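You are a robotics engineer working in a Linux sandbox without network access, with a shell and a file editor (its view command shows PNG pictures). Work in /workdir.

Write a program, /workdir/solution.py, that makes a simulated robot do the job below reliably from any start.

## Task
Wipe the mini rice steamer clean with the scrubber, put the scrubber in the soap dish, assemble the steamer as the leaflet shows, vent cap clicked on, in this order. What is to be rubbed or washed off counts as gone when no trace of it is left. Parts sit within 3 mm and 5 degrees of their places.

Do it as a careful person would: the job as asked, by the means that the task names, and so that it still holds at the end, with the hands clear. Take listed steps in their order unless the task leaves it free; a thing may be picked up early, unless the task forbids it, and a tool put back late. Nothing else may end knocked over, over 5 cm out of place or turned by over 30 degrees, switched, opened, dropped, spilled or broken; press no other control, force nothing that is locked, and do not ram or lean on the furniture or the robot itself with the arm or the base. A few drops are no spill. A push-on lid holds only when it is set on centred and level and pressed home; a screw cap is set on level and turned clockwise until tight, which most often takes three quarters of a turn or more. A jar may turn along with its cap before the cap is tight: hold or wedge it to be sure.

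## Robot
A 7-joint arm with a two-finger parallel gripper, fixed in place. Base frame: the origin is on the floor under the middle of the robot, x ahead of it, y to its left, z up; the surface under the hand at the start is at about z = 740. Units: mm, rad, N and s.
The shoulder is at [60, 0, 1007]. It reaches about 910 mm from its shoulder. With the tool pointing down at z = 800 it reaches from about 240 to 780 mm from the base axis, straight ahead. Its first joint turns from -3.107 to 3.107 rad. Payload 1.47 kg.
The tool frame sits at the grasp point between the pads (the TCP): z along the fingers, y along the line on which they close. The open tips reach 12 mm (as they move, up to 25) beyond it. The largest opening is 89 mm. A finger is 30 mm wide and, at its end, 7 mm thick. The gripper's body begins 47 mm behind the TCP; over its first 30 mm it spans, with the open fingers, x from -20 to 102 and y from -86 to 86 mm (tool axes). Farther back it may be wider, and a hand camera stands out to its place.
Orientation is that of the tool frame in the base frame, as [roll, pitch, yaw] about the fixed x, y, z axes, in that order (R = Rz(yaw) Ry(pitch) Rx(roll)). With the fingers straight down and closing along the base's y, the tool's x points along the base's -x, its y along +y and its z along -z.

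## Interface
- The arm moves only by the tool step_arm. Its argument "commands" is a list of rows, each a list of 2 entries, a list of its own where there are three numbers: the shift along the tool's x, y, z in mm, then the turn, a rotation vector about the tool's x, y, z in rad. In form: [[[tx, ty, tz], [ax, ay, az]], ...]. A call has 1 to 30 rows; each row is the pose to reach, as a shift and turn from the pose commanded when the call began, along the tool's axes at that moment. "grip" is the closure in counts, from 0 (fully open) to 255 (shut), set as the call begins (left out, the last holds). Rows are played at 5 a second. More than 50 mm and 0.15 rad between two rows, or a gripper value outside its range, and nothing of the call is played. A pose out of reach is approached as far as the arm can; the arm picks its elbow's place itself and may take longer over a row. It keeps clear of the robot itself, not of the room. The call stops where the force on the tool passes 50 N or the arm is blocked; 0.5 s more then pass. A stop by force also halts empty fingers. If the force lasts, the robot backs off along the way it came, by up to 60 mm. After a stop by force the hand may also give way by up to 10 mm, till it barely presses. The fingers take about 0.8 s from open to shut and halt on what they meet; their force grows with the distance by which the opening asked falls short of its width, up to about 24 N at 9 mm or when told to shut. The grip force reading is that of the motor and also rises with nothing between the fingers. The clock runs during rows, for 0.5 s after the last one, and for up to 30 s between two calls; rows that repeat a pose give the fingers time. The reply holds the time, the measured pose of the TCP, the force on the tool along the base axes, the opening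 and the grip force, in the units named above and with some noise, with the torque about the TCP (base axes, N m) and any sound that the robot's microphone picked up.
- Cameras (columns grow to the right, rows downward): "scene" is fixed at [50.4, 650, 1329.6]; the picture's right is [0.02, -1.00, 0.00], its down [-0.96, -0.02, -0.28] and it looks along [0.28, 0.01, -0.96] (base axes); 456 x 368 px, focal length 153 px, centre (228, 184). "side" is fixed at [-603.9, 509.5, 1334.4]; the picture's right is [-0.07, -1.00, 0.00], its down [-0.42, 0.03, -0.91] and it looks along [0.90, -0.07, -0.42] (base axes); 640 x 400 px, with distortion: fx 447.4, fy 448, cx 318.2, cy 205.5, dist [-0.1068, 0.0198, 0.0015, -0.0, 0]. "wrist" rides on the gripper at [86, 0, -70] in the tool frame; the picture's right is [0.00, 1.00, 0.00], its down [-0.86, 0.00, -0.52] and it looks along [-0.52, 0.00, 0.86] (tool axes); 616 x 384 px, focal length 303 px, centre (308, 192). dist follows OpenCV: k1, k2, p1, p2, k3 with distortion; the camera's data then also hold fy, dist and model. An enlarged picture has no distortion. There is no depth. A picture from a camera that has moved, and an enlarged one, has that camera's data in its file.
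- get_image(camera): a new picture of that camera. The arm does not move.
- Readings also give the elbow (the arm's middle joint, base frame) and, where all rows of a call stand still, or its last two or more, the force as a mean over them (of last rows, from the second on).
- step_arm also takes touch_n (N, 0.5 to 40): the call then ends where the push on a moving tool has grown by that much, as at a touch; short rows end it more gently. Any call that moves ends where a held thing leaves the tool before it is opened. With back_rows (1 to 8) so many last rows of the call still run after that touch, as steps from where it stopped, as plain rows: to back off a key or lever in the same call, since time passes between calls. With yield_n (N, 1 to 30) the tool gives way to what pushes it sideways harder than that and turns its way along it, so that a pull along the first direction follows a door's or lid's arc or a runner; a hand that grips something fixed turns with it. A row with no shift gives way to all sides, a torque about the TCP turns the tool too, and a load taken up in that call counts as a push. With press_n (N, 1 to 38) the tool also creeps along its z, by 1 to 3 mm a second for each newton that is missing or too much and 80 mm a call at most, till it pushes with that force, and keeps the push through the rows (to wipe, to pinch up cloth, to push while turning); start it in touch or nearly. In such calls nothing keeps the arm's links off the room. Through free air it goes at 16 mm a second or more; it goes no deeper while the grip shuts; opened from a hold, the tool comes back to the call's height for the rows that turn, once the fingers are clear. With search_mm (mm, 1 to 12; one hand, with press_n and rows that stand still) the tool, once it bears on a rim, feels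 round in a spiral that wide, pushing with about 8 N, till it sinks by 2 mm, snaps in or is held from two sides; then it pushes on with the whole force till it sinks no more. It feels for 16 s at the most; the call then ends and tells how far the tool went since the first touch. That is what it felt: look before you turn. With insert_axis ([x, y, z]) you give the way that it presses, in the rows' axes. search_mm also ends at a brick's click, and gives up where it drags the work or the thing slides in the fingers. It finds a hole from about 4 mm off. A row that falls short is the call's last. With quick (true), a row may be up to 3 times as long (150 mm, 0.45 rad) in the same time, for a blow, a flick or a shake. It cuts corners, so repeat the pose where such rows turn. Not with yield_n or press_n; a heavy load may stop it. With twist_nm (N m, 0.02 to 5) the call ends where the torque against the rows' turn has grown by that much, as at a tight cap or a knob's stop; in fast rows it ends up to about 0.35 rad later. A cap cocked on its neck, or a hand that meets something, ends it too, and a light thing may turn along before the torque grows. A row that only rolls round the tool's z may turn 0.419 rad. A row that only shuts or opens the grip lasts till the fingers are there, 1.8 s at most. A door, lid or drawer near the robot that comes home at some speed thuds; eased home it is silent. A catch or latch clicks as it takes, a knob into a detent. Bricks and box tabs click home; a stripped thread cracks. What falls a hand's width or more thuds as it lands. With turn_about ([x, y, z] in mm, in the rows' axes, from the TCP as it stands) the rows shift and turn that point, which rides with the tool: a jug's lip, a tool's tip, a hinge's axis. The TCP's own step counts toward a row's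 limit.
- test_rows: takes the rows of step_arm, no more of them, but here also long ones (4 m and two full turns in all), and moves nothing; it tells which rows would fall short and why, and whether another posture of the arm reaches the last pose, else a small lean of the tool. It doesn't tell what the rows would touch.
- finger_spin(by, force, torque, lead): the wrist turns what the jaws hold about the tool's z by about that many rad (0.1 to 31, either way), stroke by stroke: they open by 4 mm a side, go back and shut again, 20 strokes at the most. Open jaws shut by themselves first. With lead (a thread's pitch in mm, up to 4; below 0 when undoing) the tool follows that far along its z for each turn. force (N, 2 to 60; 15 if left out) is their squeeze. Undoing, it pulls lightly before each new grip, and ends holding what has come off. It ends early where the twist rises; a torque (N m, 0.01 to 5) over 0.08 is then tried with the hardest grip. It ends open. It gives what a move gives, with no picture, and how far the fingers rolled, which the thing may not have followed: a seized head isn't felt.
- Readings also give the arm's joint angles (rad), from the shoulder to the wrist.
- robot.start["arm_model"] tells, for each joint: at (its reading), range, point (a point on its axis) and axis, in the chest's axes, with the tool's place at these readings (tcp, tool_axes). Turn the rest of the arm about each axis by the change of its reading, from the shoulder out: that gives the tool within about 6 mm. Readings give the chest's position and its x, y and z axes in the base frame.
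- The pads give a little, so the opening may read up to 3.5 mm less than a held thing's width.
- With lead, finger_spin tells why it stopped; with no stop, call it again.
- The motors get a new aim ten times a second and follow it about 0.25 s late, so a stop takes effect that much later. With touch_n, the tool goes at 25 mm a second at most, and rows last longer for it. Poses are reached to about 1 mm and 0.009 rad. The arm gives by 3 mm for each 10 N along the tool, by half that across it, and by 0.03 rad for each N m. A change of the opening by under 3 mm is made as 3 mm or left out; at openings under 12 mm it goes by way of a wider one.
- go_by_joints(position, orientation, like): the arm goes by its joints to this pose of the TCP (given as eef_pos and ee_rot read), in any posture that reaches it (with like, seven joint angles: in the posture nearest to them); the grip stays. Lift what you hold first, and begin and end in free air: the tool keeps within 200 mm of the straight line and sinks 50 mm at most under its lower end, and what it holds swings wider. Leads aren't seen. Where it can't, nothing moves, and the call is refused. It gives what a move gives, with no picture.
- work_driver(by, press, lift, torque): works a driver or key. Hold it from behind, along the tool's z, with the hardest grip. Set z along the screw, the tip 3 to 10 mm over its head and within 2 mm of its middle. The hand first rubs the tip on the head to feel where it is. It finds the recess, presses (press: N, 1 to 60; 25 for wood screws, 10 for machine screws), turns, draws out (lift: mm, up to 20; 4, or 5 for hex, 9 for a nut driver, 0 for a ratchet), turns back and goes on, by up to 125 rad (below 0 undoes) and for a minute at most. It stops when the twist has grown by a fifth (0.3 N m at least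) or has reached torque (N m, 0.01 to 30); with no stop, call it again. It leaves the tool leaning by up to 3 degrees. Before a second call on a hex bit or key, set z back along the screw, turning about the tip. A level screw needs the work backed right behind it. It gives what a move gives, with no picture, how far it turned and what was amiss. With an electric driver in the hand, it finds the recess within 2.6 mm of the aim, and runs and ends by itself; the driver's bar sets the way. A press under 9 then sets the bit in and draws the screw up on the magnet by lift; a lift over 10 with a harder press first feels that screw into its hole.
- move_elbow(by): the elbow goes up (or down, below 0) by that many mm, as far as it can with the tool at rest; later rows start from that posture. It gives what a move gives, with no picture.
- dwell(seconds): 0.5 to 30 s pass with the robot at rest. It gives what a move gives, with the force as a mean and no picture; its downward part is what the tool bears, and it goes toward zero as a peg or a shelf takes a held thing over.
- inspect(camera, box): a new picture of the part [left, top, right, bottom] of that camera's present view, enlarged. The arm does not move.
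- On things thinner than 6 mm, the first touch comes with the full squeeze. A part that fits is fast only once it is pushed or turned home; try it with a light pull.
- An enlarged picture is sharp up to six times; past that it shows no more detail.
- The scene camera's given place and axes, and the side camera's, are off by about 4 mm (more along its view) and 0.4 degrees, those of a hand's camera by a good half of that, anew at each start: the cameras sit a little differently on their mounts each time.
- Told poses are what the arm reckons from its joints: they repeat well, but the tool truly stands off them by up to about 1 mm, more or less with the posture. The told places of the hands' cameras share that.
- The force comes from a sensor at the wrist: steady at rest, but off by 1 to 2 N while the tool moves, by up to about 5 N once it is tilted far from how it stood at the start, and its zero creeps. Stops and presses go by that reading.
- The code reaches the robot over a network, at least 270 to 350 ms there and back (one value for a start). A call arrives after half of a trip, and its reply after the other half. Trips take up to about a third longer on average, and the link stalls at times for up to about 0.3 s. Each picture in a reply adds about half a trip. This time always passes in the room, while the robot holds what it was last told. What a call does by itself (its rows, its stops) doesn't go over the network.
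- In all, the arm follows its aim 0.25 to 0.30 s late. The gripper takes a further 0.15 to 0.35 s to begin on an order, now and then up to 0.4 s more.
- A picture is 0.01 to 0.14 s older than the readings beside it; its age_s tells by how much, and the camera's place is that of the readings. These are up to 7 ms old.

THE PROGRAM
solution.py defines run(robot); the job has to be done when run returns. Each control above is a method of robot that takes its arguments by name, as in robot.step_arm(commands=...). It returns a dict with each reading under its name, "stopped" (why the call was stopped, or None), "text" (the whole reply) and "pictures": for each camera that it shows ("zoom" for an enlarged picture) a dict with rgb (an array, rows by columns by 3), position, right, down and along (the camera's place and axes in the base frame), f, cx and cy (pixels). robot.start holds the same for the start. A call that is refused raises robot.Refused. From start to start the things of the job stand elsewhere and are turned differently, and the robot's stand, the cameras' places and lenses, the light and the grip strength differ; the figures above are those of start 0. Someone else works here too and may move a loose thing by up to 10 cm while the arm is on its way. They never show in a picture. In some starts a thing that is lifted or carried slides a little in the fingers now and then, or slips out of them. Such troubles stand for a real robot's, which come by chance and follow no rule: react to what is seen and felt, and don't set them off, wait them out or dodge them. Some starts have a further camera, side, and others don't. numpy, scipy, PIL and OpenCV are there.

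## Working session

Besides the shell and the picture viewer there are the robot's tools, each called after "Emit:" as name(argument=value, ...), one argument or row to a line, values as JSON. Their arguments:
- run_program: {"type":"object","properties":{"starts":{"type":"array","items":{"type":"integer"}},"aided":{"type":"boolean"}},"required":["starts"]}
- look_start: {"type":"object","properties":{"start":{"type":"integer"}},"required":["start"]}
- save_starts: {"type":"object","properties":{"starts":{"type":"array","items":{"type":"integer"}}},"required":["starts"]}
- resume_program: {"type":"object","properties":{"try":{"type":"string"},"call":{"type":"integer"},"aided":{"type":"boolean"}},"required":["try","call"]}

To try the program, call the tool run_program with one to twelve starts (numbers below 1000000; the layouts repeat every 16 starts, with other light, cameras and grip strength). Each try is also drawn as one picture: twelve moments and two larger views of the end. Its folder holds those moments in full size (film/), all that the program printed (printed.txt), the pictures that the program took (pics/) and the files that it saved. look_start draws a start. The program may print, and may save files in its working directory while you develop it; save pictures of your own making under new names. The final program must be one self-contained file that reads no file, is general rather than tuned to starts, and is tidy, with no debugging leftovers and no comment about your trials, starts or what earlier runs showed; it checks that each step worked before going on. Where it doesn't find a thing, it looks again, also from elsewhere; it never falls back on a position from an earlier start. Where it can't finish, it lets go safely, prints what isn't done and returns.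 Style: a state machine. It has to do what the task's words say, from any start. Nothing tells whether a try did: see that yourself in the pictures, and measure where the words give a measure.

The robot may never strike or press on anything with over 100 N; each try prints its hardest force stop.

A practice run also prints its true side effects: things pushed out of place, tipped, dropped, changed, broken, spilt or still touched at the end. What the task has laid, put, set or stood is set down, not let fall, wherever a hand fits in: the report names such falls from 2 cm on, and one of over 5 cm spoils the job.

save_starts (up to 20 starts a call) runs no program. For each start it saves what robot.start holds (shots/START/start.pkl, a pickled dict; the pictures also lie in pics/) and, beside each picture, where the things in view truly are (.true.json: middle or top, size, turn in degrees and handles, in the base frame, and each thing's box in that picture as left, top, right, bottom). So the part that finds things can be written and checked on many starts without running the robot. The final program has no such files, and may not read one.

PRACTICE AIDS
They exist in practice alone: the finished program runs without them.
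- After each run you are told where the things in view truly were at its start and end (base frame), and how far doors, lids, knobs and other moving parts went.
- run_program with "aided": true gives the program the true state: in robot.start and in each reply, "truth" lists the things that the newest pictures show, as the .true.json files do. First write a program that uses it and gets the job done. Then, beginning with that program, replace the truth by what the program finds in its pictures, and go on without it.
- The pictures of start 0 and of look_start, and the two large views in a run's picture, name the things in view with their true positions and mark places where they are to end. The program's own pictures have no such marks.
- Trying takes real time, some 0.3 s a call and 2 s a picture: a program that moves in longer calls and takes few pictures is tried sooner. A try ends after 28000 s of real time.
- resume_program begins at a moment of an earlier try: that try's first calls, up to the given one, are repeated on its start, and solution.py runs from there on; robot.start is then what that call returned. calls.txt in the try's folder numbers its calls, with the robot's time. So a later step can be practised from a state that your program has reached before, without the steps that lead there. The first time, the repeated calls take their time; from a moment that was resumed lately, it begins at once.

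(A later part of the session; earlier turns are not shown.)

Emit:
run_program(
  starts=[1,2,3,10],
  aided=true,
)

```text
start 1: the program ran to its end; ended at 513 s after 204 calls; force stops 0; side effects: none; picture: runs/014_start1/film.png
truly, at the start (base frame, mm): scrubber middle [549.0, 252.0, 809.0], turned 85.0 degrees; mini rice steamer middle [470.0, 65.0, 812.0], turned -90.0 degrees; wand dish top [277.0, 95.0, 744.0], turned 52.0 degrees; mini steamer pot middle [322.0, 321.0, 787.0], turned 85.0 degrees; steam basket middle [330.0, -294.0, 761.0], turned 90.0 degrees; sealing ring middle [511.0, -198.0, 752.0], turned 90.0 degrees; mini steamer lid middle [500.0, 401.0, 776.0], turned 23.0 degrees; steam valve middle [368.0, 457.0, 754.0], turned 85.0 degrees; drip cup middle [286.0, -38.0, 764.0], turned -147.0 degrees; paddle holder middle [289.0, 461.0, 771.0], turned -20.0 degrees; mini rice paddle middle [511.0, -338.0, 750.0], turned 39.0 degrees; vent cap middle [373.0, -174.0, 757.0], turned 90.0 degrees
truly, at the end (base frame, mm): scrubber middle [549.0, 252.0, 809.0], turned 90.0 degrees; mini rice steamer middle [470.0, 65.0, 812.0], turned -90.0 degrees; wand dish top [277.0, 95.0, 744.0], turned 52.0 degrees; mini steamer pot middle [322.0, 321.0, 787.0], turned 85.0 degrees; steam basket middle [330.0, -294.0, 761.0], turned 90.0 degrees; sealing ring middle [511.0, -198.0, 752.0], turned 90.0 degrees; mini steamer lid middle [500.0, 401.0, 776.0], turned 23.0 degrees; steam valve middle [368.0, 457.0, 754.0], turned 85.0 degrees; drip cup middle [286.0, -38.0, 764.0], turned -147.0 degrees; paddle holder middle [289.0, 461.0, 771.0], turned -20.0 degrees; mini rice paddle middle [511.0, -338.0, 750.0],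 turned 39.0 degrees; vent cap middle [373.0, -174.0, 757.0], turned 90.0 degrees; dish tray middle [422.0, 367.0, 746.0], turned -95.0 degrees; leaflet middle [773.0, 1.0, 873.0], turned -83.0 degrees; soap dish middle [277.0, 95.0, 747.0], turned 52.0 degrees
wipe (scrubber): the stain does not come off
wipe (scrubber): the stain does not come off
wipe (scrubber): the stain does not come off
wipe (scrubber): the stain does not come off
wipe (scrubber): the stain does not come off
wipe (scrubber): the stain does not come off
wipe (scrubber): the stain does not come off
Not done: wiping the steamer, placing the scrubber, placing the pot, placing the basket, placing the sealing ring, placing the lid, placing the valve, placing the vent cap, placing the drip cup, placing the paddle holder, placing the paddle

start 2: the program ran to its end; ended at 491 s after 196 calls; force stops 0; side effects: none; picture: runs/014_start2/film.png
truly, at the start (base frame, mm): scrubber middle [598.0, 208.0, 809.0], turned 90.0 degrees; mini rice steamer middle [522.0, 12.0, 812.0], turned -97.0 degrees; wand dish top [335.0, 10.0, 744.0], turned -90.0 degrees; mini steamer pot middle [365.0, 255.0, 787.0], turned 90.0 degrees; steam basket middle [374.0, -355.0, 761.0], turned 90.0 degrees; sealing ring middle [555.0, -260.0, 752.0], turned 90.0 degrees; mini steamer lid middle [535.0, 351.0, 776.0], turned 28.0 degrees; steam valve middle [398.0, 395.0, 754.0], turned 90.0 degrees; drip cup middle [328.0, -125.0, 764.0], turned 18.0 degrees; paddle holder middle [319.0, 392.0, 771.0], turned -15.0 degrees; mini rice paddle middle [554.0, -400.0, 750.0], turned 39.0 degrees; vent cap middle [417.0, -235.0, 757.0], turned 90.0 degrees
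truly, at the end (base frame, mm): scrubber middle [598.0, 208.0, 809.0], turned 90.0 degrees; mini rice steamer middle [522.0, 12.0, 812.0], turned -97.0 degrees; wand dish top [335.0, 10.0, 744.0], turned -90.0 degrees; mini steamer pot middle [365.0, 255.0, 787.0], turned 90.0 degrees; steam basket middle [374.0, -355.0, 761.0], turned 90.0 degrees; sealing ring middle [555.0, -260.0, 752.0], turned 90.0 degrees; mini steamer lid middle [535.0, 351.0, 776.0], turned 28.0 degrees; steam valve middle [398.0, 395.0, 754.0], turned 90.0 degrees; drip cup middle [328.0, -125.0, 764.0], turned 18.0 degrees; paddle holder middle [319.0, 392.0, 771.0], turned -15.0 degrees; mini rice paddle middle [554.0, -400.0, 750.0], turned 39.0 degrees; vent cap middle [417.0, -235.0, 757.0], turned 90.0 degrees; dish tray middle [460.0, 310.0, 746.0], turned -90.0 degrees; leaflet middle [838.0, 123.0, 873.0], turned -75.0 degrees; soap dish middle [335.0, 10.0, 747.0], turned -90.0 degrees
wipe (scrubber): the stain does not come off
wipe (scrubber): the stain does not come off
wipe (scrubber): the stain does not come off
wipe (scrubber): the stain does not come off
wipe (scrubber): the stain does not come off
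wipe (scrubber): the stain does not come off
wipe (scrubber): it does not reach the plate
Not done: wiping the steamer, placing the scrubber, placing the pot, placing the basket, placing the sealing ring, placing the lid, placing the valve, placing the vent cap, placing the drip cup, placing the paddle holder, placing the paddle

start 3: the program ran to its end; ended at 292 s after 154 calls; force stops 0; side effects: none; picture: runs/014_start3/film.png
truly, at the start (base frame, mm): scrubber middle [369.0, 650.0, 809.0], turned 137.0 degrees; mini rice steamer middle [424.0, 438.0, 812.0], turned -45.0 degrees; wand dish top [304.0, 305.0, 744.0], turned 162.0 degrees; mini steamer pot middle [176.0, 511.0, 787.0], turned 137.0 degrees; steam basket middle [580.0, 64.0, 761.0], turned 133.0 degrees; sealing ring middle [649.0, 257.0, 752.0], turned 133.0 degrees; mini steamer lid middle [221.0, 701.0, 776.0], turned 75.0 degrees; steam valve middle [96.0, 630.0, 754.0], turned 137.0 degrees; drip cup middle [400.0, 228.0, 764.0], turned -140.0 degrees; paddle holder middle [45.0, 570.0, 771.0], turned 32.0 degrees; mini rice paddle middle [743.0, 153.0, 750.0], turned 81.0 degrees; vent cap middle [481.0, 131.0, 757.0], turned -14.0 degrees; soap dish middle [304.0, 305.0, 747.0], turned 162.0 degrees
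truly, at the end (base frame, mm): scrubber middle [305.0, 305.0, 809.0], turned -150.0 degrees; mini rice steamer middle [424.0, 438.0, 812.0], turned -45.0 degrees; wand dish top [305.0, 305.0, 744.0], turned 162.0 degrees; mini steamer pot middle [181.0, 508.0, 787.0], turned 136.0 degrees; steam basket middle [580.0, 64.0, 761.0], turned 133.0 degrees; sealing ring middle [649.0, 257.0, 752.0], turned 133.0 degrees; mini steamer lid middle [221.0, 701.0, 776.0], turned 75.0 degrees; steam valve middle [96.0, 630.0, 754.0], turned 137.0 degrees; drip cup middle [400.0, 228.0, 764.0], turned -140.0 degrees; paddle holder middle [45.0, 570.0, 771.0], turned 32.0 degrees; mini rice paddle middle [743.0, 153.0, 750.0], turned 81.0 degrees; vent cap middle [481.0, 131.0, 757.0], turned -14.0 degrees; dish tray middle [200.0, 618.0, 746.0], turned -43.0 degrees; soap dish middle [305.0, 305.0, 747.0], turned 162.0 degrees
scrubber: short by -0.8
scrubber: 0.9 [-0.7  0.7  4.5] [ 0.1 -0.1  0. ] 1.0
pot: short by 84.5
place (pot): it does not show clearly in the hand
place (pot): it does not show clearly in the hand
place (pot): it does not show clearly in the hand
place (pot): it does not show clearly in the hand
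place (pot): it does not show clearly in the hand
place (pot): it does not show clearly in the hand
place (pot): it does not show clearly in the hand
Not done: placing the pot, placing the basket, placing the sealing ring, placing the lid, placing the valve, placing the vent cap, placing the drip cup, placing the paddle holder, placing the paddle

start 10: the program ran to its end; ended at 542 s after 219 calls; force stops 0; side effects: none; picture: runs/014_start10/film.png
truly, at the start (base frame, mm): scrubber middle [276.0, 641.0, 809.0], turned 135.0 degrees; mini rice steamer middle [339.0, 454.0, 812.0], turned 44.0 degrees; wand dish top [227.0, 297.0, 744.0], turned 121.0 degrees; mini steamer pot middle [78.0, 509.0, 787.0], turned 135.0 degrees; steam basket middle [510.0, 72.0, 761.0], turned 135.0 degrees; sealing ring middle [571.0, 268.0, 752.0], turned 135.0 degrees; mini steamer lid middle [130.0, 697.0, 776.0], turned 73.0 degrees; steam valve middle [2.0, 631.0, 754.0], turned 135.0 degrees; drip cup middle [391.0, 288.0, 764.0], turned 135.0 degrees; paddle holder middle [-51.0, 573.0, 771.0], turned 30.0 degrees; mini rice paddle middle [670.0, 169.0, 750.0], turned 84.0 degrees; vent cap middle [456.0, 188.0, 757.0], turned 135.0 degrees; soap dish middle [227.0, 297.0, 747.0], turned 121.0 degrees
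truly, at the end (base frame, mm): scrubber middle [275.0, 641.0, 809.0], turned 135.0 degrees; mini rice steamer middle [339.0, 454.0, 812.0], turned 44.0 degrees; wand dish top [227.0, 297.0, 744.0], turned 121.0 degrees; mini steamer pot middle [78.0, 509.0, 787.0], turned 135.0 degrees; steam basket middle [510.0, 72.0, 761.0], turned 135.0 degrees; sealing ring middle [571.0, 268.0, 752.0], turned 135.0 degrees; mini steamer lid middle [130.0, 697.0, 776.0], turned 73.0 degrees; steam valve middle [2.0, 631.0, 754.0], turned 135.0 degrees; drip cup middle [391.0, 288.0, 764.0], turned 135.0 degrees; paddle holder middle [-51.0, 573.0, 771.0], turned 30.0 degrees; mini rice paddle middle [670.0, 169.0, 750.0], turned 84.0 degrees; vent cap middle [456.0, 188.0, 757.0], turned 135.0 degrees; dish tray middle [106.0, 615.0, 746.0], turned -45.0 degrees; soap dish middle [227.0, 297.0, 747.0], turned 121.0 degrees; leaflet middle [668.0, 560.0, 873.0], turned -25.0 degrees
wipe (scrubber): the stain does not come off
wipe (scrubber): the stain does not come off
wipe (scrubber): the stain does not come off
wipe (scrubber): the stain does not come off
wipe (scrubber): the stain does not come off
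wipe (scrubber): the stain does not come off
wipe (scrubber): the stain does not come off
Not done: wiping the steamer, placing the scrubber, placing the pot, placing the basket, placing the sealing ring, placing the lid, placing the valve, placing the vent cap, placing the drip cup, placing the paddle holder, placing the paddle
```

```bash
cd /workdir; ls; wc -l src/*.py dev/*.py; cat mk.sh
```

```text
__pycache__
dev
log.txt
mk.sh
pics
runs
shots
solution.py
src
start0
v
   109 src/10_geometry.py
   235 src/20_shapes.py
   330 src/30_vision.py
   225 src/40_arm.py
   177 src/50_plan.py
   443 src/60_job.py
    66 dev/base.py
    24 dev/c1.py
    15 dev/c2.py
    42 dev/e1.py
    34 dev/e2.py
    31 dev/e3.py
    43 dev/e4.py
     6 dev/ed.py
    86 dev/hooks.py
    41 dev/kin.py
    19 dev/logged.py
    20 dev/m1.py
     9 dev/m2.py
    12 dev/m3.py
    57 dev/m4.py
    25 dev/m5.py
    12 dev/m6.py
    56 dev/m7.py
    71 dev/meas.py
    17 dev/mont.py
    11 dev/ov.py
    13 dev/p1.py
    23 dev/vt.py
  2252 total
#!/bin/bash
cd /workdir
if [ "$1" = final ]; then cat src/*.py > solution.py; else cat src/*.py dev/logged.py dev/hooks.py $@ > solution.py; fi
python -m py_compile solution.py && python -m pyflakes solution.py 2>/dev/null | grep -v -i "redefin\|imported but" ; true
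```

```bash
cd /workdir; cat src/00* src/10* src/20* 2>/dev/null
```

```text
import collections
import contextlib
import dataclasses
import enum
import functools
import re

import cv2
import numpy as np
from scipy.ndimage import median_filter
from scipy.spatial import ConvexHull
from scipy.spatial.transform import Rotation

# ---------------------------------------------------------------------------------------
# Geometry. Lengths are in mm, angles in rad, and a pose is a 4 x 4 matrix.
# ---------------------------------------------------------------------------------------

PI = np.pi
UP = np.array([0.0, 0.0, 1.0])


def wrap(angle):
    return (angle + PI) % (2 * PI) - PI


def unit(v):
    return v / np.maximum(np.linalg.norm(v, axis=-1, keepdims=True), 1e-9)


def heading(v):
    return np.arctan2(v[1], v[0])


def level(angle):
    """The level unit vector with that heading."""
    return np.array([np.cos(angle), np.sin(angle), 0.0])


def pose(position=(0, 0, 0), turn=(0, 0, 0)):
    T = np.eye(4)
    T[:3, :3] = Rotation.from_rotvec(turn).as_matrix()
    T[:3, 3] = position
    return T


def upright(position, yaw=0.0):
    return pose(position, UP * yaw)


def inverse(T):
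    out = np.eye(4)
    out[:3, :3] = T[:3, :3].T
    out[:3, 3] = -T[:3, :3].T @ T[:3, 3]
    return out


def apply(T, points):
    return np.asarray(points, float) @ T[:3, :3].T + T[:3, 3]


def turn_of(T):
    return Rotation.from_matrix(T[:3, :3]).as_rotvec()


def shifted(T, by):
    return pose(by) @ T


def raised(T, by):
    return shifted(T, UP * by)


def yaw_of(T):
    return heading(T[:3, 0])


def tilt_of(T):
    return np.arccos(np.clip(T[2, 2], -1, 1))


def swing(a, b):
    """The shortest turn that takes the unit vector a to b."""
    axis = np.cross(a, b)
    return unit(axis) * np.arctan2(np.linalg.norm(axis), a @ b)


def tool_pose(position, yaw, lean=(0, 0, 0)):
    """Fingers down and the camera's side toward yaw, then turned by the level vector lean."""
    return pose(position, lean) @ pose(turn=UP * yaw) @ pose(turn=(PI, 0, 0))


def lean_and_yaw(tool):
    lean = swing(-UP, tool[:3, 2])
    return lean, yaw_of(pose(turn=-lean) @ tool)


def lean_toward(direction, angle):
    """The lean that points the fingers toward that heading by that angle."""
    return np.cross(level(direction), UP) * angle


def distance(a, b):
    return np.linalg.norm(a[:3, 3] - b[:3, 3])


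def angle_between(a, b):
    return np.linalg.norm(turn_of(inverse(a) @ b))


# ---------------------------------------------------------------------------------------
# The shapes of the things. Each has its origin in the middle of its foot, z up.
# ---------------------------------------------------------------------------------------

def circle(radius, z, at=(0, 0)):
    angles = np.linspace(0, 2 * PI, 72 if radius > 30 else 36, endpoint=False)
    return np.c_[at[0] + radius * np.cos(angles), at[1] + radius * np.sin(angles),
                 np.full(len(angles), z)]


def lathe(*profile, at=(0, 0)):
    """The points of a round body, from its (radius, z) pairs."""
    return np.vstack([circle(radius, z, at) for radius, z in profile])


def rectangle(x0, x1, y0, y1, z):
    return np.array([[x0, y0, z], [x1, y0, z], [x1, y1, z], [x0, y1, z]], float)


def block(x0, x1, y0, y1, z0, z1):
    return np.vstack([rectangle(x0, x1, y0, y1, z0), rectangle(x0, x1, y0, y1, z1)])


def rounded(half_x, half_y, radius, z):
    points = circle(radius, z)
    quadrant = np.sign(np.roll(points, -1, 0) + points)[:, :2]
    points[:, :2] += quadrant * [half_x - radius, half_y - radius]
    return points


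def slab(half_outline, thickness):
    """A flat upright piece, from the (y, z) pairs of half of its outline."""
    return np.array([[x * thickness / 2, side * y, z] for y, z in half_outline
                     for side in (1, -1) for x in (1, -1)])


def ball(centre, radius):
    rings = [(radius * np.cos(a), radius * np.sin(a)) for a in np.radians(range(-75, 90, 30))]
    return lathe(*rings)[::3] + centre


class Solid:
    """A convex body. If opaque it hides what lies behind it; if outlined its outline shows."""

    def __init__(self, *points, outlined=True, opaque=True):
        points = np.vstack(points)
        hull = ConvexHull(points)
        self.points, self.faces = points[hull.vertices], points[hull.simplices]
        self.planes = np.unique(hull.equations.round(4), axis=0)
        self.outlined, self.opaque = outlined, opaque

    def hides(self, points, eye, margin):
        """Which points cannot be seen from eye, with the body grown by margin."""
        if not self.opaque:
            return np.zeros(len(points), bool)
        a = points @ self.planes[:, :3].T + self.planes[:, 3] - margin
        b = self.planes[:, :3] @ eye + self.planes[:, 3] - margin
        t = a / np.where(np.abs(a - b) < 1e-9, 1e-9, a - b)
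        enter = np.where(a > b, t, 0).max(axis=1)
        leave = np.where(a < b, t, 1).min(axis=1)
        return np.maximum(enter, 0) < np.minimum(leave, 1)

    def distances(self, points):
        return (points @ self.planes[:, :3].T + self.planes[:, 3]).max(axis=1)

    def skin(self):
        """Points all over the surface, some 6 mm apart."""
        a, b, c = self.faces.transpose(1, 0, 2)
        areas = np.linalg.norm(np.cross(b - a, c - a), axis=1) / 2
        chance = np.random.default_rng(0)
        chosen = chance.choice(len(areas), int(areas.sum() / 36), p=areas / areas.sum())
        weights = chance.dirichlet(np.ones(3), len(chosen))
        return np.vstack([self.points, np.einsum('nk,nkx->nx', weights, self.faces[chosen])])


def bulk(*points):
    """A body whose outline is too soft or too faint to go by."""
    return Solid(*points, outlined=False)


def wall(inner, outer, z0, z1):
    """A ring wall, in convex pieces."""
    rings = [circle(radius, z)[::6] for radius in (inner / np.cos(PI / 12), outer) for z in (z0, z1)]
    return [bulk(*[ring[[i - 1, i]] for ring in rings]) for i in range(12)]


class Rim:
    """A sharp closed edge. With a window, it shows only through that other loop.
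    bright is 1 or -1 where its inner side is the brighter or the darker one."""

    def __init__(self, points, bright=0, window=None):
        self.points, self.bright, self.window = points, bright, window


class Shape:
    """spots: for each colour, points that show it. symmetry: how often the shape repeats in a
    turn (0: round). shade: what a change of brightness counts at its edges, beside one of hue.
    hollow: the radius of the opening in its top. rests: the turns about its y with which it
    can rest on the table, the usual one first."""

    def __init__(self, name, solids, rims=(), spots=None, symmetry=0, shade=0.5, hollow=0, rests=(0,)):
        self.name, self.solids, self.rims, self.hollow = name, solids, rims, hollow
        self.spots = {colour: np.array(points, float) for colour, points in (spots or {}).items()}
        self.symmetry, self.shade = symmetry, shade
        self.points = np.vstack([solid.points for solid in solids])
        self.radius = np.hypot(self.points[:, 0], self.points[:, 1]).max()
        self.height = self.points[:, 2].max()
        self.size = max(self.radius, self.height / 2)
        self.middle = UP * self.height / 2
        self.rests = [pose(turn=(0, angle, 0)) @ pose(-self.middle) for angle in rests]
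        self.rests = [raised(rest, -apply(rest, self.points)[:, 2].min()) for rest in self.rests]

    def skin(self):
        points = np.vstack([solid.skin() for solid in self.solids if solid.opaque])
        return points[np.hypot(points[:, 0], points[:, 1]) >= self.hollow]


DECK_Z, PLATE_Z = 120.5, 45.2
WELL_RADIUS, PLATE_RADIUS = 69.5, 55.8

# The steamer's x points to the pocket for the drip cup, its y to the fork for the lid's tab.
STEAMER = Shape(
    'steamer',
    [bulk(lathe((80, 6), (91, 30), (91, DECK_Z - 1))),
     bulk(block(89, 124.3, -29.8, 29.8, 55.5, 78.7)),
     bulk(block(-30, 30, -99, -85, 25, 85)),
     Solid(block(-118.5, -94, -19.5, 19.5, 53.3, 55.5)),
     Solid(block(-102.3, -98.9, -10.8, 10.8, 55.5, 87.9), rectangle(-101.5, -100.5, -6.2, 6.2, 96.1)),
     bulk(block(-18.5, -13, 93.3, 106, 112, 138)), bulk(block(13, 18.5, 93.3, 106, 112, 138))],
    [Rim(circle(WELL_RADIUS, DECK_Z), -1), Rim(circle(91.7, 126.1)),
     Rim(rectangle(-18.5, -15.9, 93.3, 106, 143.2), 1), Rim(rectangle(15.9, 18.5, 93.3, 106, 143.2), 1),
     Rim(rectangle(94.1, 121.7, -27, 27, 78.7), -1), Rim(rectangle(85, 124.3, -29.8, 29.8, 78.7), 1)],
    {'cream': circle(79, DECK_Z)[::6], 'dark': circle(64, DECK_Z)[::6]},
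    symmetry=1, shade=0.8, hollow=WELL_RADIUS)

SCRUBBER = Shape(
    'scrubber',
    [Solid(lathe((8, 86.5), (11.8, 91.9), (11.8, 124.6), (8.1, 129.3))),
     Solid(lathe((8, 26), (8, 87.5))),
     Solid(lathe((22.7, 0), (22.9, 13), (22.9, 18.7), (8, 30)))],
    spots={'green': [(0, 0, z) for z in (35, 65, 100, 115, 128)]}, shade=0.25)

DISH = Shape(
    'soap dish', [Solid(rounded(52.5, 32.1, 16.5, 0), rounded(55, 35.1, 16.5, 12.4))],
    spots={'yellow': [(x, y, 6) for x in (-40, 0, 40) for y in (-20, 20)]}, symmetry=2, shade=0.2)

POT = Shape(
    'pot', [bulk(lathe((58, 0), (67, 9), (67, 84))), Solid(lathe((73.6, 84.1), (73.6, 86.4)))],
    [Rim(circle(64.8, 86.4), -1)],
    {'dark': lathe((69, 86.4), (50, 86.4), (25, 86.4))[::9]}, shade=0.8, hollow=64.8)

BASKET = Shape(
    'basket', [Solid(lathe((72.8, 31.9), (72.8, 34.4))), bulk(lathe((50, 0), (62, 32)))],
    [Rim(circle(60.4, 34.4), -1), Rim(circle(7.9, 34.4), 1)],
    {'white': np.vstack([circle(66.5, 34.4)[::6], [(0, 0, 34.4)]])}, shade=0.8, hollow=60.4)

RING = Shape(
    'sealing ring',
    [Solid(lathe((83.7, 0), (85.4, 1.7), (85.4, 14.4), (83.7, 16.1)), opaque=False),
     *wall(77, 84.5, 1, 15)],
    [Rim(circle(76.2, 14), window=circle(76.3, 1.8)), Rim(circle(76.2, 1.8), window=circle(76.3, 14))],
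    {'orange': circle(80.8, 14)[::6]}, shade=0.2)

# The lid's y points to its tab.
SOCKET, HANDLE_Y = (0, 41.9), -16.4
LID = Shape(
    'lid',
    [Solid(lathe((92, 5.2), (91.7, 15.5), (89, 20.2), (82, 24), (70, 27), (40, 30.5), (5, 31.5))),
     Solid(block(-11.6, 11.6, 88, 105.2, 5.8, 12.8)),
     Solid(*[ball((side * x, HANDLE_Y, z), 6.8) for x, z in ((24, 56.5), (31, 49), (34.5, 32))
             for side in (1, -1)]),
     bulk(lathe((14.3, 28), (14.3, 40.3), at=SOCKET))],
    [Rim(circle(11.5, 40.6, SOCKET), -1), Rim(circle(14.3, 40.6, SOCKET), 1)],
    {'cream': lathe((80, 24), (58, 28))[::6]}, symmetry=1, shade=0.7)

VALVE = Shape(
    'valve', [Solid(lathe((7.8, 0), (9.22, 1.4), (9.22, 19.3), (7.9, 20.6)))],
    spots={'red': [(0, 0, 10), (3, 0, 18), (-3, 0, 18)]}, shade=0.2)

CAP = Shape(
    'vent cap', [Solid(lathe((18.9, 0), (18.9, 26.6)))], [Rim(circle(18.9, 26.6))],
    {'grey': circle(15, 26.6)[::6]})

CUP = Shape(
    'drip cup', [Solid(rounded(12.1, 25, 4.3, 0), rounded(12.8, 25.6, 4.3, 47))],
    [Rim(rounded(12.8, 25.6, 4.3, 47))],
    spots={'teal': [(0, y, z) for y in (-16, 0, 16) for z in (15, 32)]}, symmetry=2, shade=0.3)

# The holder's x points to its channel, which takes the steamer's rail.
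HOLDER = Shape(
    'paddle holder',
    [Solid(block(-11.6, 3.15, -29.8, 29.8, 0, 54.4)),
     bulk(block(3.15, 11.1, 12.2, 14.9, 0, 54.4)), Solid(block(8.25, 11.1, 5.5, 14.9, 0, 54.4)),
     bulk(block(3.15, 11.1, -14.9, -12.2, 0, 54.4)), Solid(block(8.25, 11.1, -14.9, -5.5, 0, 54.4))],
    [Rim(rectangle(-8.9, 0.25, -27, 27, 54.4), -1), Rim(rectangle(-11.6, 3.15, -29.8, 29.8, 54.4), 1),
     Rim(rectangle(8.25, 11.1, 5.5, 14.9, 54.4), 1), Rim(rectangle(8.25, 11.1, -14.9, -5.5, 54.4), 1)],
    {'slate': [(-4, y, z) for y in (-20, 0, 20) for z in (30, 52)]}, symmetry=1, shade=0.7)

# The paddle stands on the tip of its blade, as it does in the holder.
PADDLE = Shape(
    'paddle',
    [Solid(slab([(13.7, -0.3), (17.9, 1.2), (21.6, 4.7), (24.7, 10), (24.7, 56), (23, 59), (8, 74)], 4.4)),
     Solid(slab([(7.6, 69.5), (9.5, 151), (8, 156), (4.6, 159)], 11.2))],
    spots={'white': [(0, 0, 15), (0, 14, 35), (0, -14, 35)] + [(0, 0, z) for z in (55, 90, 120, 148)]},
    symmetry=2, rests=[PI / 2])


def fingertip(gap):
    """How far the fingers reach beyond the TCP at an opening."""
    return 25 - 13 * (max(gap - 15, 0) / 74) ** 2.3


@functools.cache
def hand(gap, whole=True):
    """The gripper in the tool's frame, or its fingers alone."""
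    tip, y = fingertip(gap), gap / 2
    knuckle_y, knuckle_z = 53 + 0.39 * gap, -35 - 0.38 * gap
    solids = []
    for side in ([1, 1, 1], [1, -1, 1]):
        solids += [
            bulk(block(-15, 15, y, y + 6.5, tip - 42, tip) * side),
            bulk(rectangle(-15, 15, y + 1, y + 12.5, tip - 10) * side,
                 rectangle(-15, 15, y + 1, y + 14, tip - 30) * side),
            bulk(rectangle(-15, 15, y + 1, y + 14, tip - 30) * side,
                 block(-15, 15, y + 2, y + 22, tip - 50, tip - 38) * side),
            bulk(rectangle(-9, 9, y + 2, y + 22, tip - 38) * side, rectangle(-9, 9, 20, 50, -75) * side,
                 block(-9, 9, knuckle_y - 5, knuckle_y, knuckle_z - 8, knuckle_z + 5) * side)]
    if whole:
        solids += [bulk(rectangle(-24, 24, -51, 51, -47), block(-45, 45, -60, 60, -260, -160)),
                   bulk(block(-54, -25, -18, 18, -122, -80)),
                   bulk(block(72, 108, -14, 14, -100, -60), rectangle(30, 40, -5, 5, -130))]
    return Shape('hand', solids)
```

```bash
cd /workdir; cat src/30*
```

```text
# ---------------------------------------------------------------------------------------
# Seeing: a shape's edges are projected into a picture and drawn onto the edges there.
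# ---------------------------------------------------------------------------------------

# log(red / green), log(blue / green), the spread round them, the least and most brightness
COLOURS = {
    'green': (-0.65, -0.52, 0.35, 30, 999), 'yellow': (0.16, -0.90, 0.35, 70, 999),
    'orange': (0.64, -0.45, 0.38, 60, 999), 'red': (0.95, -0.04, 0.42, 45, 999),
    'teal': (-0.40, 0.18, 0.17, 45, 200), 'cream': (0.04, -0.15, 0.09, 115, 999),
    'white': (0.00, -0.06, 0.08, 110, 999), 'grey': (-0.04, 0.01, 0.12, 55, 190),
    'slate': (-0.04, 0.02, 0.16, 15, 190), 'dark': (0.00, -0.03, 0.20, 0, 105),
    'blue': (-0.38, 0.46, 0.22, 35, 999), 'wood': (0.15, -0.32, 0.13, 45, 999)}


def hues(rgb):
    log = np.log(rgb + 5)
    return np.stack([log[..., 0] - log[..., 1], log[..., 2] - log[..., 1]], axis=-1)


def likeness(rgb, colour):
    """From 0 to 1: how well each pixel matches the named colour."""
    red, blue, spread, dimmest, brightest = COLOURS[colour]
    away = np.linalg.norm(hues(rgb) - np.float32([red, blue]), axis=-1) / spread
    value = rgb.max(axis=-1)
    return np.clip(2.2 - 1.7 * away, 0, 1) * (value >= dimmest) * (value <= brightest)


def white_balance(rgb):
    """Gains for red, green and blue that give the table its usual colour."""
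    rgb = cv2.blur(rgb.astype(np.float32), (5, 5))
    seen, wood = hues(rgb)[rgb.max(axis=-1) > 50], np.array(COLOURS['wood'][:2])
    found = wood
    for within in (0.22, 0.12, 0.08):
        near = np.linalg.norm(seen - found, axis=1) < within
        if near.mean() > 0.05:
            found = np.median(seen[near], axis=0)
    red, blue = np.exp(wood - found)
    return np.float32([red, 1, blue])


class View:
    """A picture, its camera's pose, and the (shape, pose) pairs known to be in the way."""

    def __init__(self, picture, camera, gains=1.0, screens=()):
        self.rgb = cv2.GaussianBlur(picture['rgb'].astype(np.float32), (0, 0), 0.8) * gains
        self.camera, self.screens = camera, list(screens)
        self.focal = picture['f']
        self.centre = np.array([picture['cx'], picture['cy']]) - 0.5

    def project(self, points):
        local = apply(inverse(self.camera), points)
        depth = np.maximum(local[..., 2], 1.0)
        return local[..., :2] / depth[..., None] * self.focal + self.centre, depth

    def on_plane(self, pixels, z):
        rays = np.c_[(np.atleast_2d(pixels) - self.centre) / self.focal,
                     np.ones(len(np.atleast_2d(pixels)))] @ self.camera[:3, :3].T
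        eye = self.camera[:3, 3]
        return eye + rays * ((z - eye[2]) / np.minimum(rays[:, 2:], -1e-3))

    def shows(self, points, margin=1.5):
        pixels, depth = self.project(points)
        seen = (depth > 25) & (pixels > 3).all(1) & (pixels < np.array(self.rgb.shape[1::-1]) - 4).all(1)
        for shape, where in self.screens:
            local = inverse(where)
            for solid in shape.solids:
                seen &= ~solid.hides(apply(local, points), apply(local, self.camera[:3, 3]), margin)
        return seen

    def sample(self, pixels, image=None):
        pixels = pixels.astype(np.float32)
        return cv2.remap(self.rgb if image is None else image, pixels[..., 0], pixels[..., 1],
                         cv2.INTER_LINEAR, borderMode=cv2.BORDER_REPLICATE)


def channels(rgb, shade):
    """Brightness, red against green and blue against both."""
    return rgb @ np.array([[shade / 3, 0.7, -0.35], [shade / 3, -0.7, -0.35],
                           [shade / 3, 0, 0.7]], np.float32)


def along_loop(loop, spacing):
    """Evenly spaced points on a closed line, and its direction at each."""
    steps = np.roll(loop, -1, 0) - loop
    lengths = np.linalg.norm(steps, axis=1)
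    ends = np.cumsum(lengths)
    count = max(16, int(ends[-1] / spacing))
    at = (np.arange(count) + 0.5) * ends[-1] / count
    i = np.searchsorted(ends, at)
    directions = unit(steps[i])
    return loop[i] + directions * (at - ends[i] + lengths[i])[:, None], directions


def inside(polygon, pixels):
    polygon = polygon.astype(np.float32)
    return np.array([cv2.pointPolygonTest(polygon, (float(u), float(v)), False) >= 0
                     for u, v in pixels])


def edges(shape, where, view, spacing=None):
    """The shape's edge points that the view should show, their directions and their signs."""
    spacing = spacing or shape.size / 18
    eye = apply(inverse(where), view.camera[:3, 3])
    parts = []
    for solid in shape.solids:
        pixels, depth = view.project(apply(where, solid.points))
        if solid.outlined and depth.min() > 5:
            order = cv2.convexHull(pixels.astype(np.float32), returnPoints=False)[:, 0]
            parts.append((*along_loop(solid.points[order], spacing), 0, None))
    parts += [(*along_loop(rim.points, spacing), rim.bright, rim.window) for rim in shape.rims]
    found = [np.zeros((0, 7))]
    for points, directions, bright, window in parts:
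        if window is None:
            seen = np.ones(len(points), bool)
            for solid in shape.solids:
                seen &= ~solid.hides(points, eye, -0.35)
        else:
            seen = inside(view.project(apply(where, window))[0],
                          view.project(apply(where, points))[0])
        found.append(np.c_[points, directions, np.full(len(points), bright)][seen])
    found = np.vstack(found)
    found = found[view.shows(apply(where, found[:, :3]))]
    return found[:, :3], found[:, 3:6], found[:, 6]


def normals_in(view, where, points, directions):
    """The pixels of edge points, their depths, and the normals that point out of a rim."""
    pixels, depth = view.project(apply(where, points))
    tangents = unit(view.project(apply(where, points + 0.1 * directions))[0] - pixels)
    return pixels, depth, tangents[:, ::-1] * [-1, 1]


def match(shape, where, view, reach):
    """Finds the picture's edge within reach of each of the shape's edge points.
    Gives the points, the pixels found, the normals, and which were found at all."""
    points, directions, bright = edges(shape, where, view)
    if len(points) < 8:
        return np.zeros((0, 3)), np.zeros((0, 2)), np.zeros((0, 2)), np.zeros(0, bool)
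    pixels, depth, normals = normals_in(view, where, points, directions)
    span = max(2.5, reach * view.focal / np.median(depth))
    offsets = np.arange(-np.ceil(span) - 1.5, np.ceil(span) + 1.6, 0.5)
    across = pixels[:, None] + normals[:, None] * offsets[:, None]
    aside = normals[:, None, ::-1] * [1, -1]
    profile = channels(sum(view.sample(across + k * aside) for k in (-1.5, 0, 1.5)) / 3, shape.shade)
    slope = (profile[:, 4:] - profile[:, :-4]) / 2
    strength = np.linalg.norm(slope, axis=2) * (slope[..., 0] * bright[:, None] <= 0)
    before, here, after = strength[:, :-2], strength[:, 1:-1], strength[:, 2:]
    offsets = offsets[3:-3]
    worth = np.sqrt(here) * ((here > before) & (here >= after) & (here > 2.0)) \
        * np.exp(-0.7 * (offsets / span) ** 2)
    pick = (np.arange(len(points)), worth.argmax(axis=1))
    a, b, c = before[pick], here[pick], after[pick]
    offset = offsets[pick[1]] + 0.25 * (a - c) / np.minimum(a - 2 * b + c, -1e-6)
    found = worth[pick] > 0
    return points, pixels + normals * np.where(found, offset, 0)[:, None], normals, found


class Fit:
    """A pose with the share of the edge points that agree with it, and their number."""

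    def __init__(self, where, share, count):
        self.pose, self.share, self.count = where, share, count

    def good(self, share=0.6):
        return self.share >= share and self.count >= 25


def misses(view, where, points, targets, normals):
    """How far each point lies from its edge, in mm at the point."""
    pixels, depth = view.project(apply(where, points))
    return ((pixels - targets) * normals).sum(1) * depth / view.focal


def all_misses(views, where, matches):
    return np.concatenate([misses(view, where, points[found], targets[found], normals[found])
                           for view, (points, targets, normals, found) in zip(views, matches)])


def adjust(residuals, spread, start, scale, worth=60):
    """Robust least squares for parameters that are expected within spread of zero.
    The residuals count as that many independent ones at most."""
    x, free = start.copy(), np.flatnonzero(spread)
    for _ in range(4):
        r = residuals(x)
        J = np.stack([(residuals(x + 1e-3 * spread * (np.arange(len(x)) == i)) - r) / 1e-3
                      for i in free], axis=1)
        weights = min(1, worth / max(len(r), 1)) / (scale ** 2 * (1 + (r / scale) ** 2) ** 2)
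        x[free] -= spread[free] * np.linalg.solve(
            (J.T * weights) @ J + np.eye(len(free)), (J.T * weights) @ r + x[free] / spread[free])
    return x


def fit(shape, guess, views, spread, reach, pivot=None):
    """Refines a pose. spread: how far it may shift along and turn about the pivot's axes."""
    pivot = upright(apply(guess, shape.middle)) if pivot is None else pivot
    rest, spread = inverse(pivot) @ guess, np.array(spread, float)

    def placed(x):
        return pivot @ pose(x[:3], x[3:]) @ rest

    x = np.zeros(6)
    for within in [r for r in (reach, reach, reach / 2, reach / 4) if r > 1.2] + [1.2, 0.8]:
        matches = [match(shape, placed(x), view, within) for view in views]
        x = adjust(lambda y: all_misses(views, placed(y), matches), spread, x, max(0.35, within / 2.5))
    count = sum(len(m[0]) for m in matches)
    grain = max(np.linalg.norm(view.camera[:3, 3] - placed(x)[:3, 3]) / view.focal for view in views)
    agreeing = (np.abs(all_misses(views, placed(x), matches)) < 0.4 + 0.7 * grain).sum()
    return Fit(placed(x), agreeing / max(count, 1), count)


def turned(shape, where, yaw):
    """The pose turned about the vertical through the shape's middle."""
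    middle = apply(where, shape.middle)
    return upright(middle, yaw) @ shifted(where, -middle)


def scan(shape, guesses, view, reach, plane=((1, 0, 0), (0, 1, 0))):
    """Shifts each guess to the best place within reach in a plane; the best of them first."""
    pixel = view.project(apply(guesses[0], shape.middle))[1] / view.focal
    step = max(reach / 8, pixel, 1.0)
    image = cv2.GaussianBlur(channels(view.rgb, shape.shade), (0, 0), 0.6 * step / pixel)
    slopes = [cv2.Sobel(image, cv2.CV_32F, *axis) * (step / pixel / 8) for axis in ((1, 0), (0, 1))]
    grid = np.arange(-(reach // step), reach // step + 1) * step
    shifts = np.stack(np.meshgrid(grid, grid), axis=-1).reshape(-1, 2) @ np.array(plane, float)
    ranked = []
    for where in guesses:
        points, directions, _ = edges(shape, where, view, min(shape.size / 9, 5))
        if len(points) < 8:
            ranked.append((-np.inf, where))
            continue
        normals = normals_in(view, where, points, directions)[2].astype(np.float32)
        pixels = view.project(apply(where, points) + shifts[:, None])[0]
        du, dv = (view.sample(pixels, s) for s in slopes)
        nu, nv = normals[:, :1], normals[:, 1:]
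        across = np.linalg.norm(du * nu + dv * nv, axis=2)
        along = np.linalg.norm(du * nv - dv * nu, axis=2)
        scores = (np.tanh(np.maximum(across - along, 0) / 10) - 0.25).sum(axis=1)
        ranked.append((scores.max(), shifted(where, shifts[scores.argmax()])))
    return [where for _, where in sorted(ranked, key=lambda pair: -pair[0])]


def colour_share(shape, where, view):
    """How well the shape's spots show their colours."""
    share = 1.0
    for colour, spots in shape.spots.items():
        spots = apply(where, spots)
        spots = spots[view.shows(spots, 0)]
        share *= likeness(view.sample(view.project(spots)[0][None]), colour).mean() if len(spots) else 0
    return share


def candidates(shape, rest, view, z):
    """Places at height z where the colours are those of the shape, with bare ground round it."""
    height, width = view.rgb.shape[:2]
    corners = view.on_plane([(0, 0), (width, 0), (0, height), (width, height)], z)
    low = np.maximum(corners.min(axis=0), view.camera[:3, 3] - 600)
    high = np.minimum(corners.max(axis=0), view.camera[:3, 3] + 600)
    grid = np.stack(np.meshgrid(np.arange(low[0], high[0], 4), np.arange(low[1], high[1], 4), [z]),
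                    axis=-1).reshape(-1, 3)
    images = {colour: likeness(view.rgb, colour).astype(np.float32)
              for colour in (*shape.spots, 'wood', 'blue')}
    ground = np.maximum(images['wood'], images['blue'])

    def shown(image, places, offsets):
        pixels = view.project(places[:, None] + offsets)[0]
        within = ((pixels > 0) & (pixels < [width, height])).all(axis=2)
        return within * np.vstack([view.sample(pixels[i:i + 30000], image)
                                   for i in range(0, len(pixels), 30000)])

    points = apply(rest, shape.points)
    sides = circle(1, 0)[::3]
    outline = points[(points @ sides.T).argmax(axis=0)] * [1, 1, 0] + 7 * sides
    found = [np.zeros((0, 5))]
    for yaw in np.arange(24) * PI / 12 if shape.radius < 85 and not looks_round(shape, rest) else [0]:
        turn, places, scores = upright((0, 0, 0), yaw), grid, np.ones(len(grid))
        for colour, spots in shape.spots.items():
            if len(places):
                scores = scores * shown(images[colour], places, apply(turn @ rest, spots)).mean(axis=1)
                places, scores = places[scores > 0.45], scores[scores > 0.45]
        if len(places):
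            bare = np.maximum(*[shown(ground, places, apply(turn, outline) + UP * level_z)
                                for level_z in (0, points[:, 2].max())])
            found.append(np.c_[scores ** 2 * bare.mean(axis=1), places, np.full(len(places), yaw)])
    found, best = np.vstack(found), []
    while len(best) < 3 and len(found) and found[:, 0].max() > 0.15:
        _, *place, yaw = found[found[:, 0].argmax()]
        best.append(upright(place, yaw) @ rest)
        found = found[np.linalg.norm(found[:, 1:4] - place, axis=1) > max(shape.size, 25)]
    return best


def looks_round(shape, rest):
    return shape.symmetry == 0 and tilt_of(rest) < 0.1


def share_in_view(shape, where, view):
    return view.shows(apply(where, shape.skin[::5]), 0).mean()


def best_fit(shape, starts, view, spread, pivot=None):
    """The best of the fits from several first guesses."""
    fits = [fit(shape, where, [view], spread, 3, pivot) for where in starts]
    if not any(found.good(0.85) for found in fits):
        fits += [fit(shape, found.pose, [view], spread, 7, pivot) for found in fits]
    return max(fits, key=lambda found: (found.share - 0.3) * found.count ** 0.5)


def fit_resting(shape, guess, view, reach):
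    """Fits a shape that rests as the guess does, within reach of it but turned any way."""
    spread = (8, 8, 2.5, 0, 0, 0)
    if looks_round(shape, guess):
        return best_fit(shape, scan(shape, [guess], view, reach), view, spread)
    count = 36
    if shape.radius > 85:  # round but for small marks, so its middle can be found first
        guess = best_fit(shape, scan(shape, [guess], view, reach), view, spread).pose
        reach, count = 0, 120
    starts = []
    for where in scan(shape, [turned(shape, guess, 2 * PI * k / count) for k in range(count)], view, reach):
        if len(starts) < 3 and all(angle_between(where, other) > 0.5 for other in starts):
            starts.append(where)
    return best_fit(shape, starts, view, spread[:5] + (0.15,))


def detect(shape, rest, view, z):
    """The fits of a shape that rests in that way at about height z, anywhere in the view."""
    fits = [fit_resting(shape, guess, view, 10) for guess in candidates(shape, rest, view, z)]
    return [found for found in fits if found.good(0.7) and colour_share(shape, found.pose, view) > 0.6
            and share_in_view(shape, found.pose, view) > 0.85]
```

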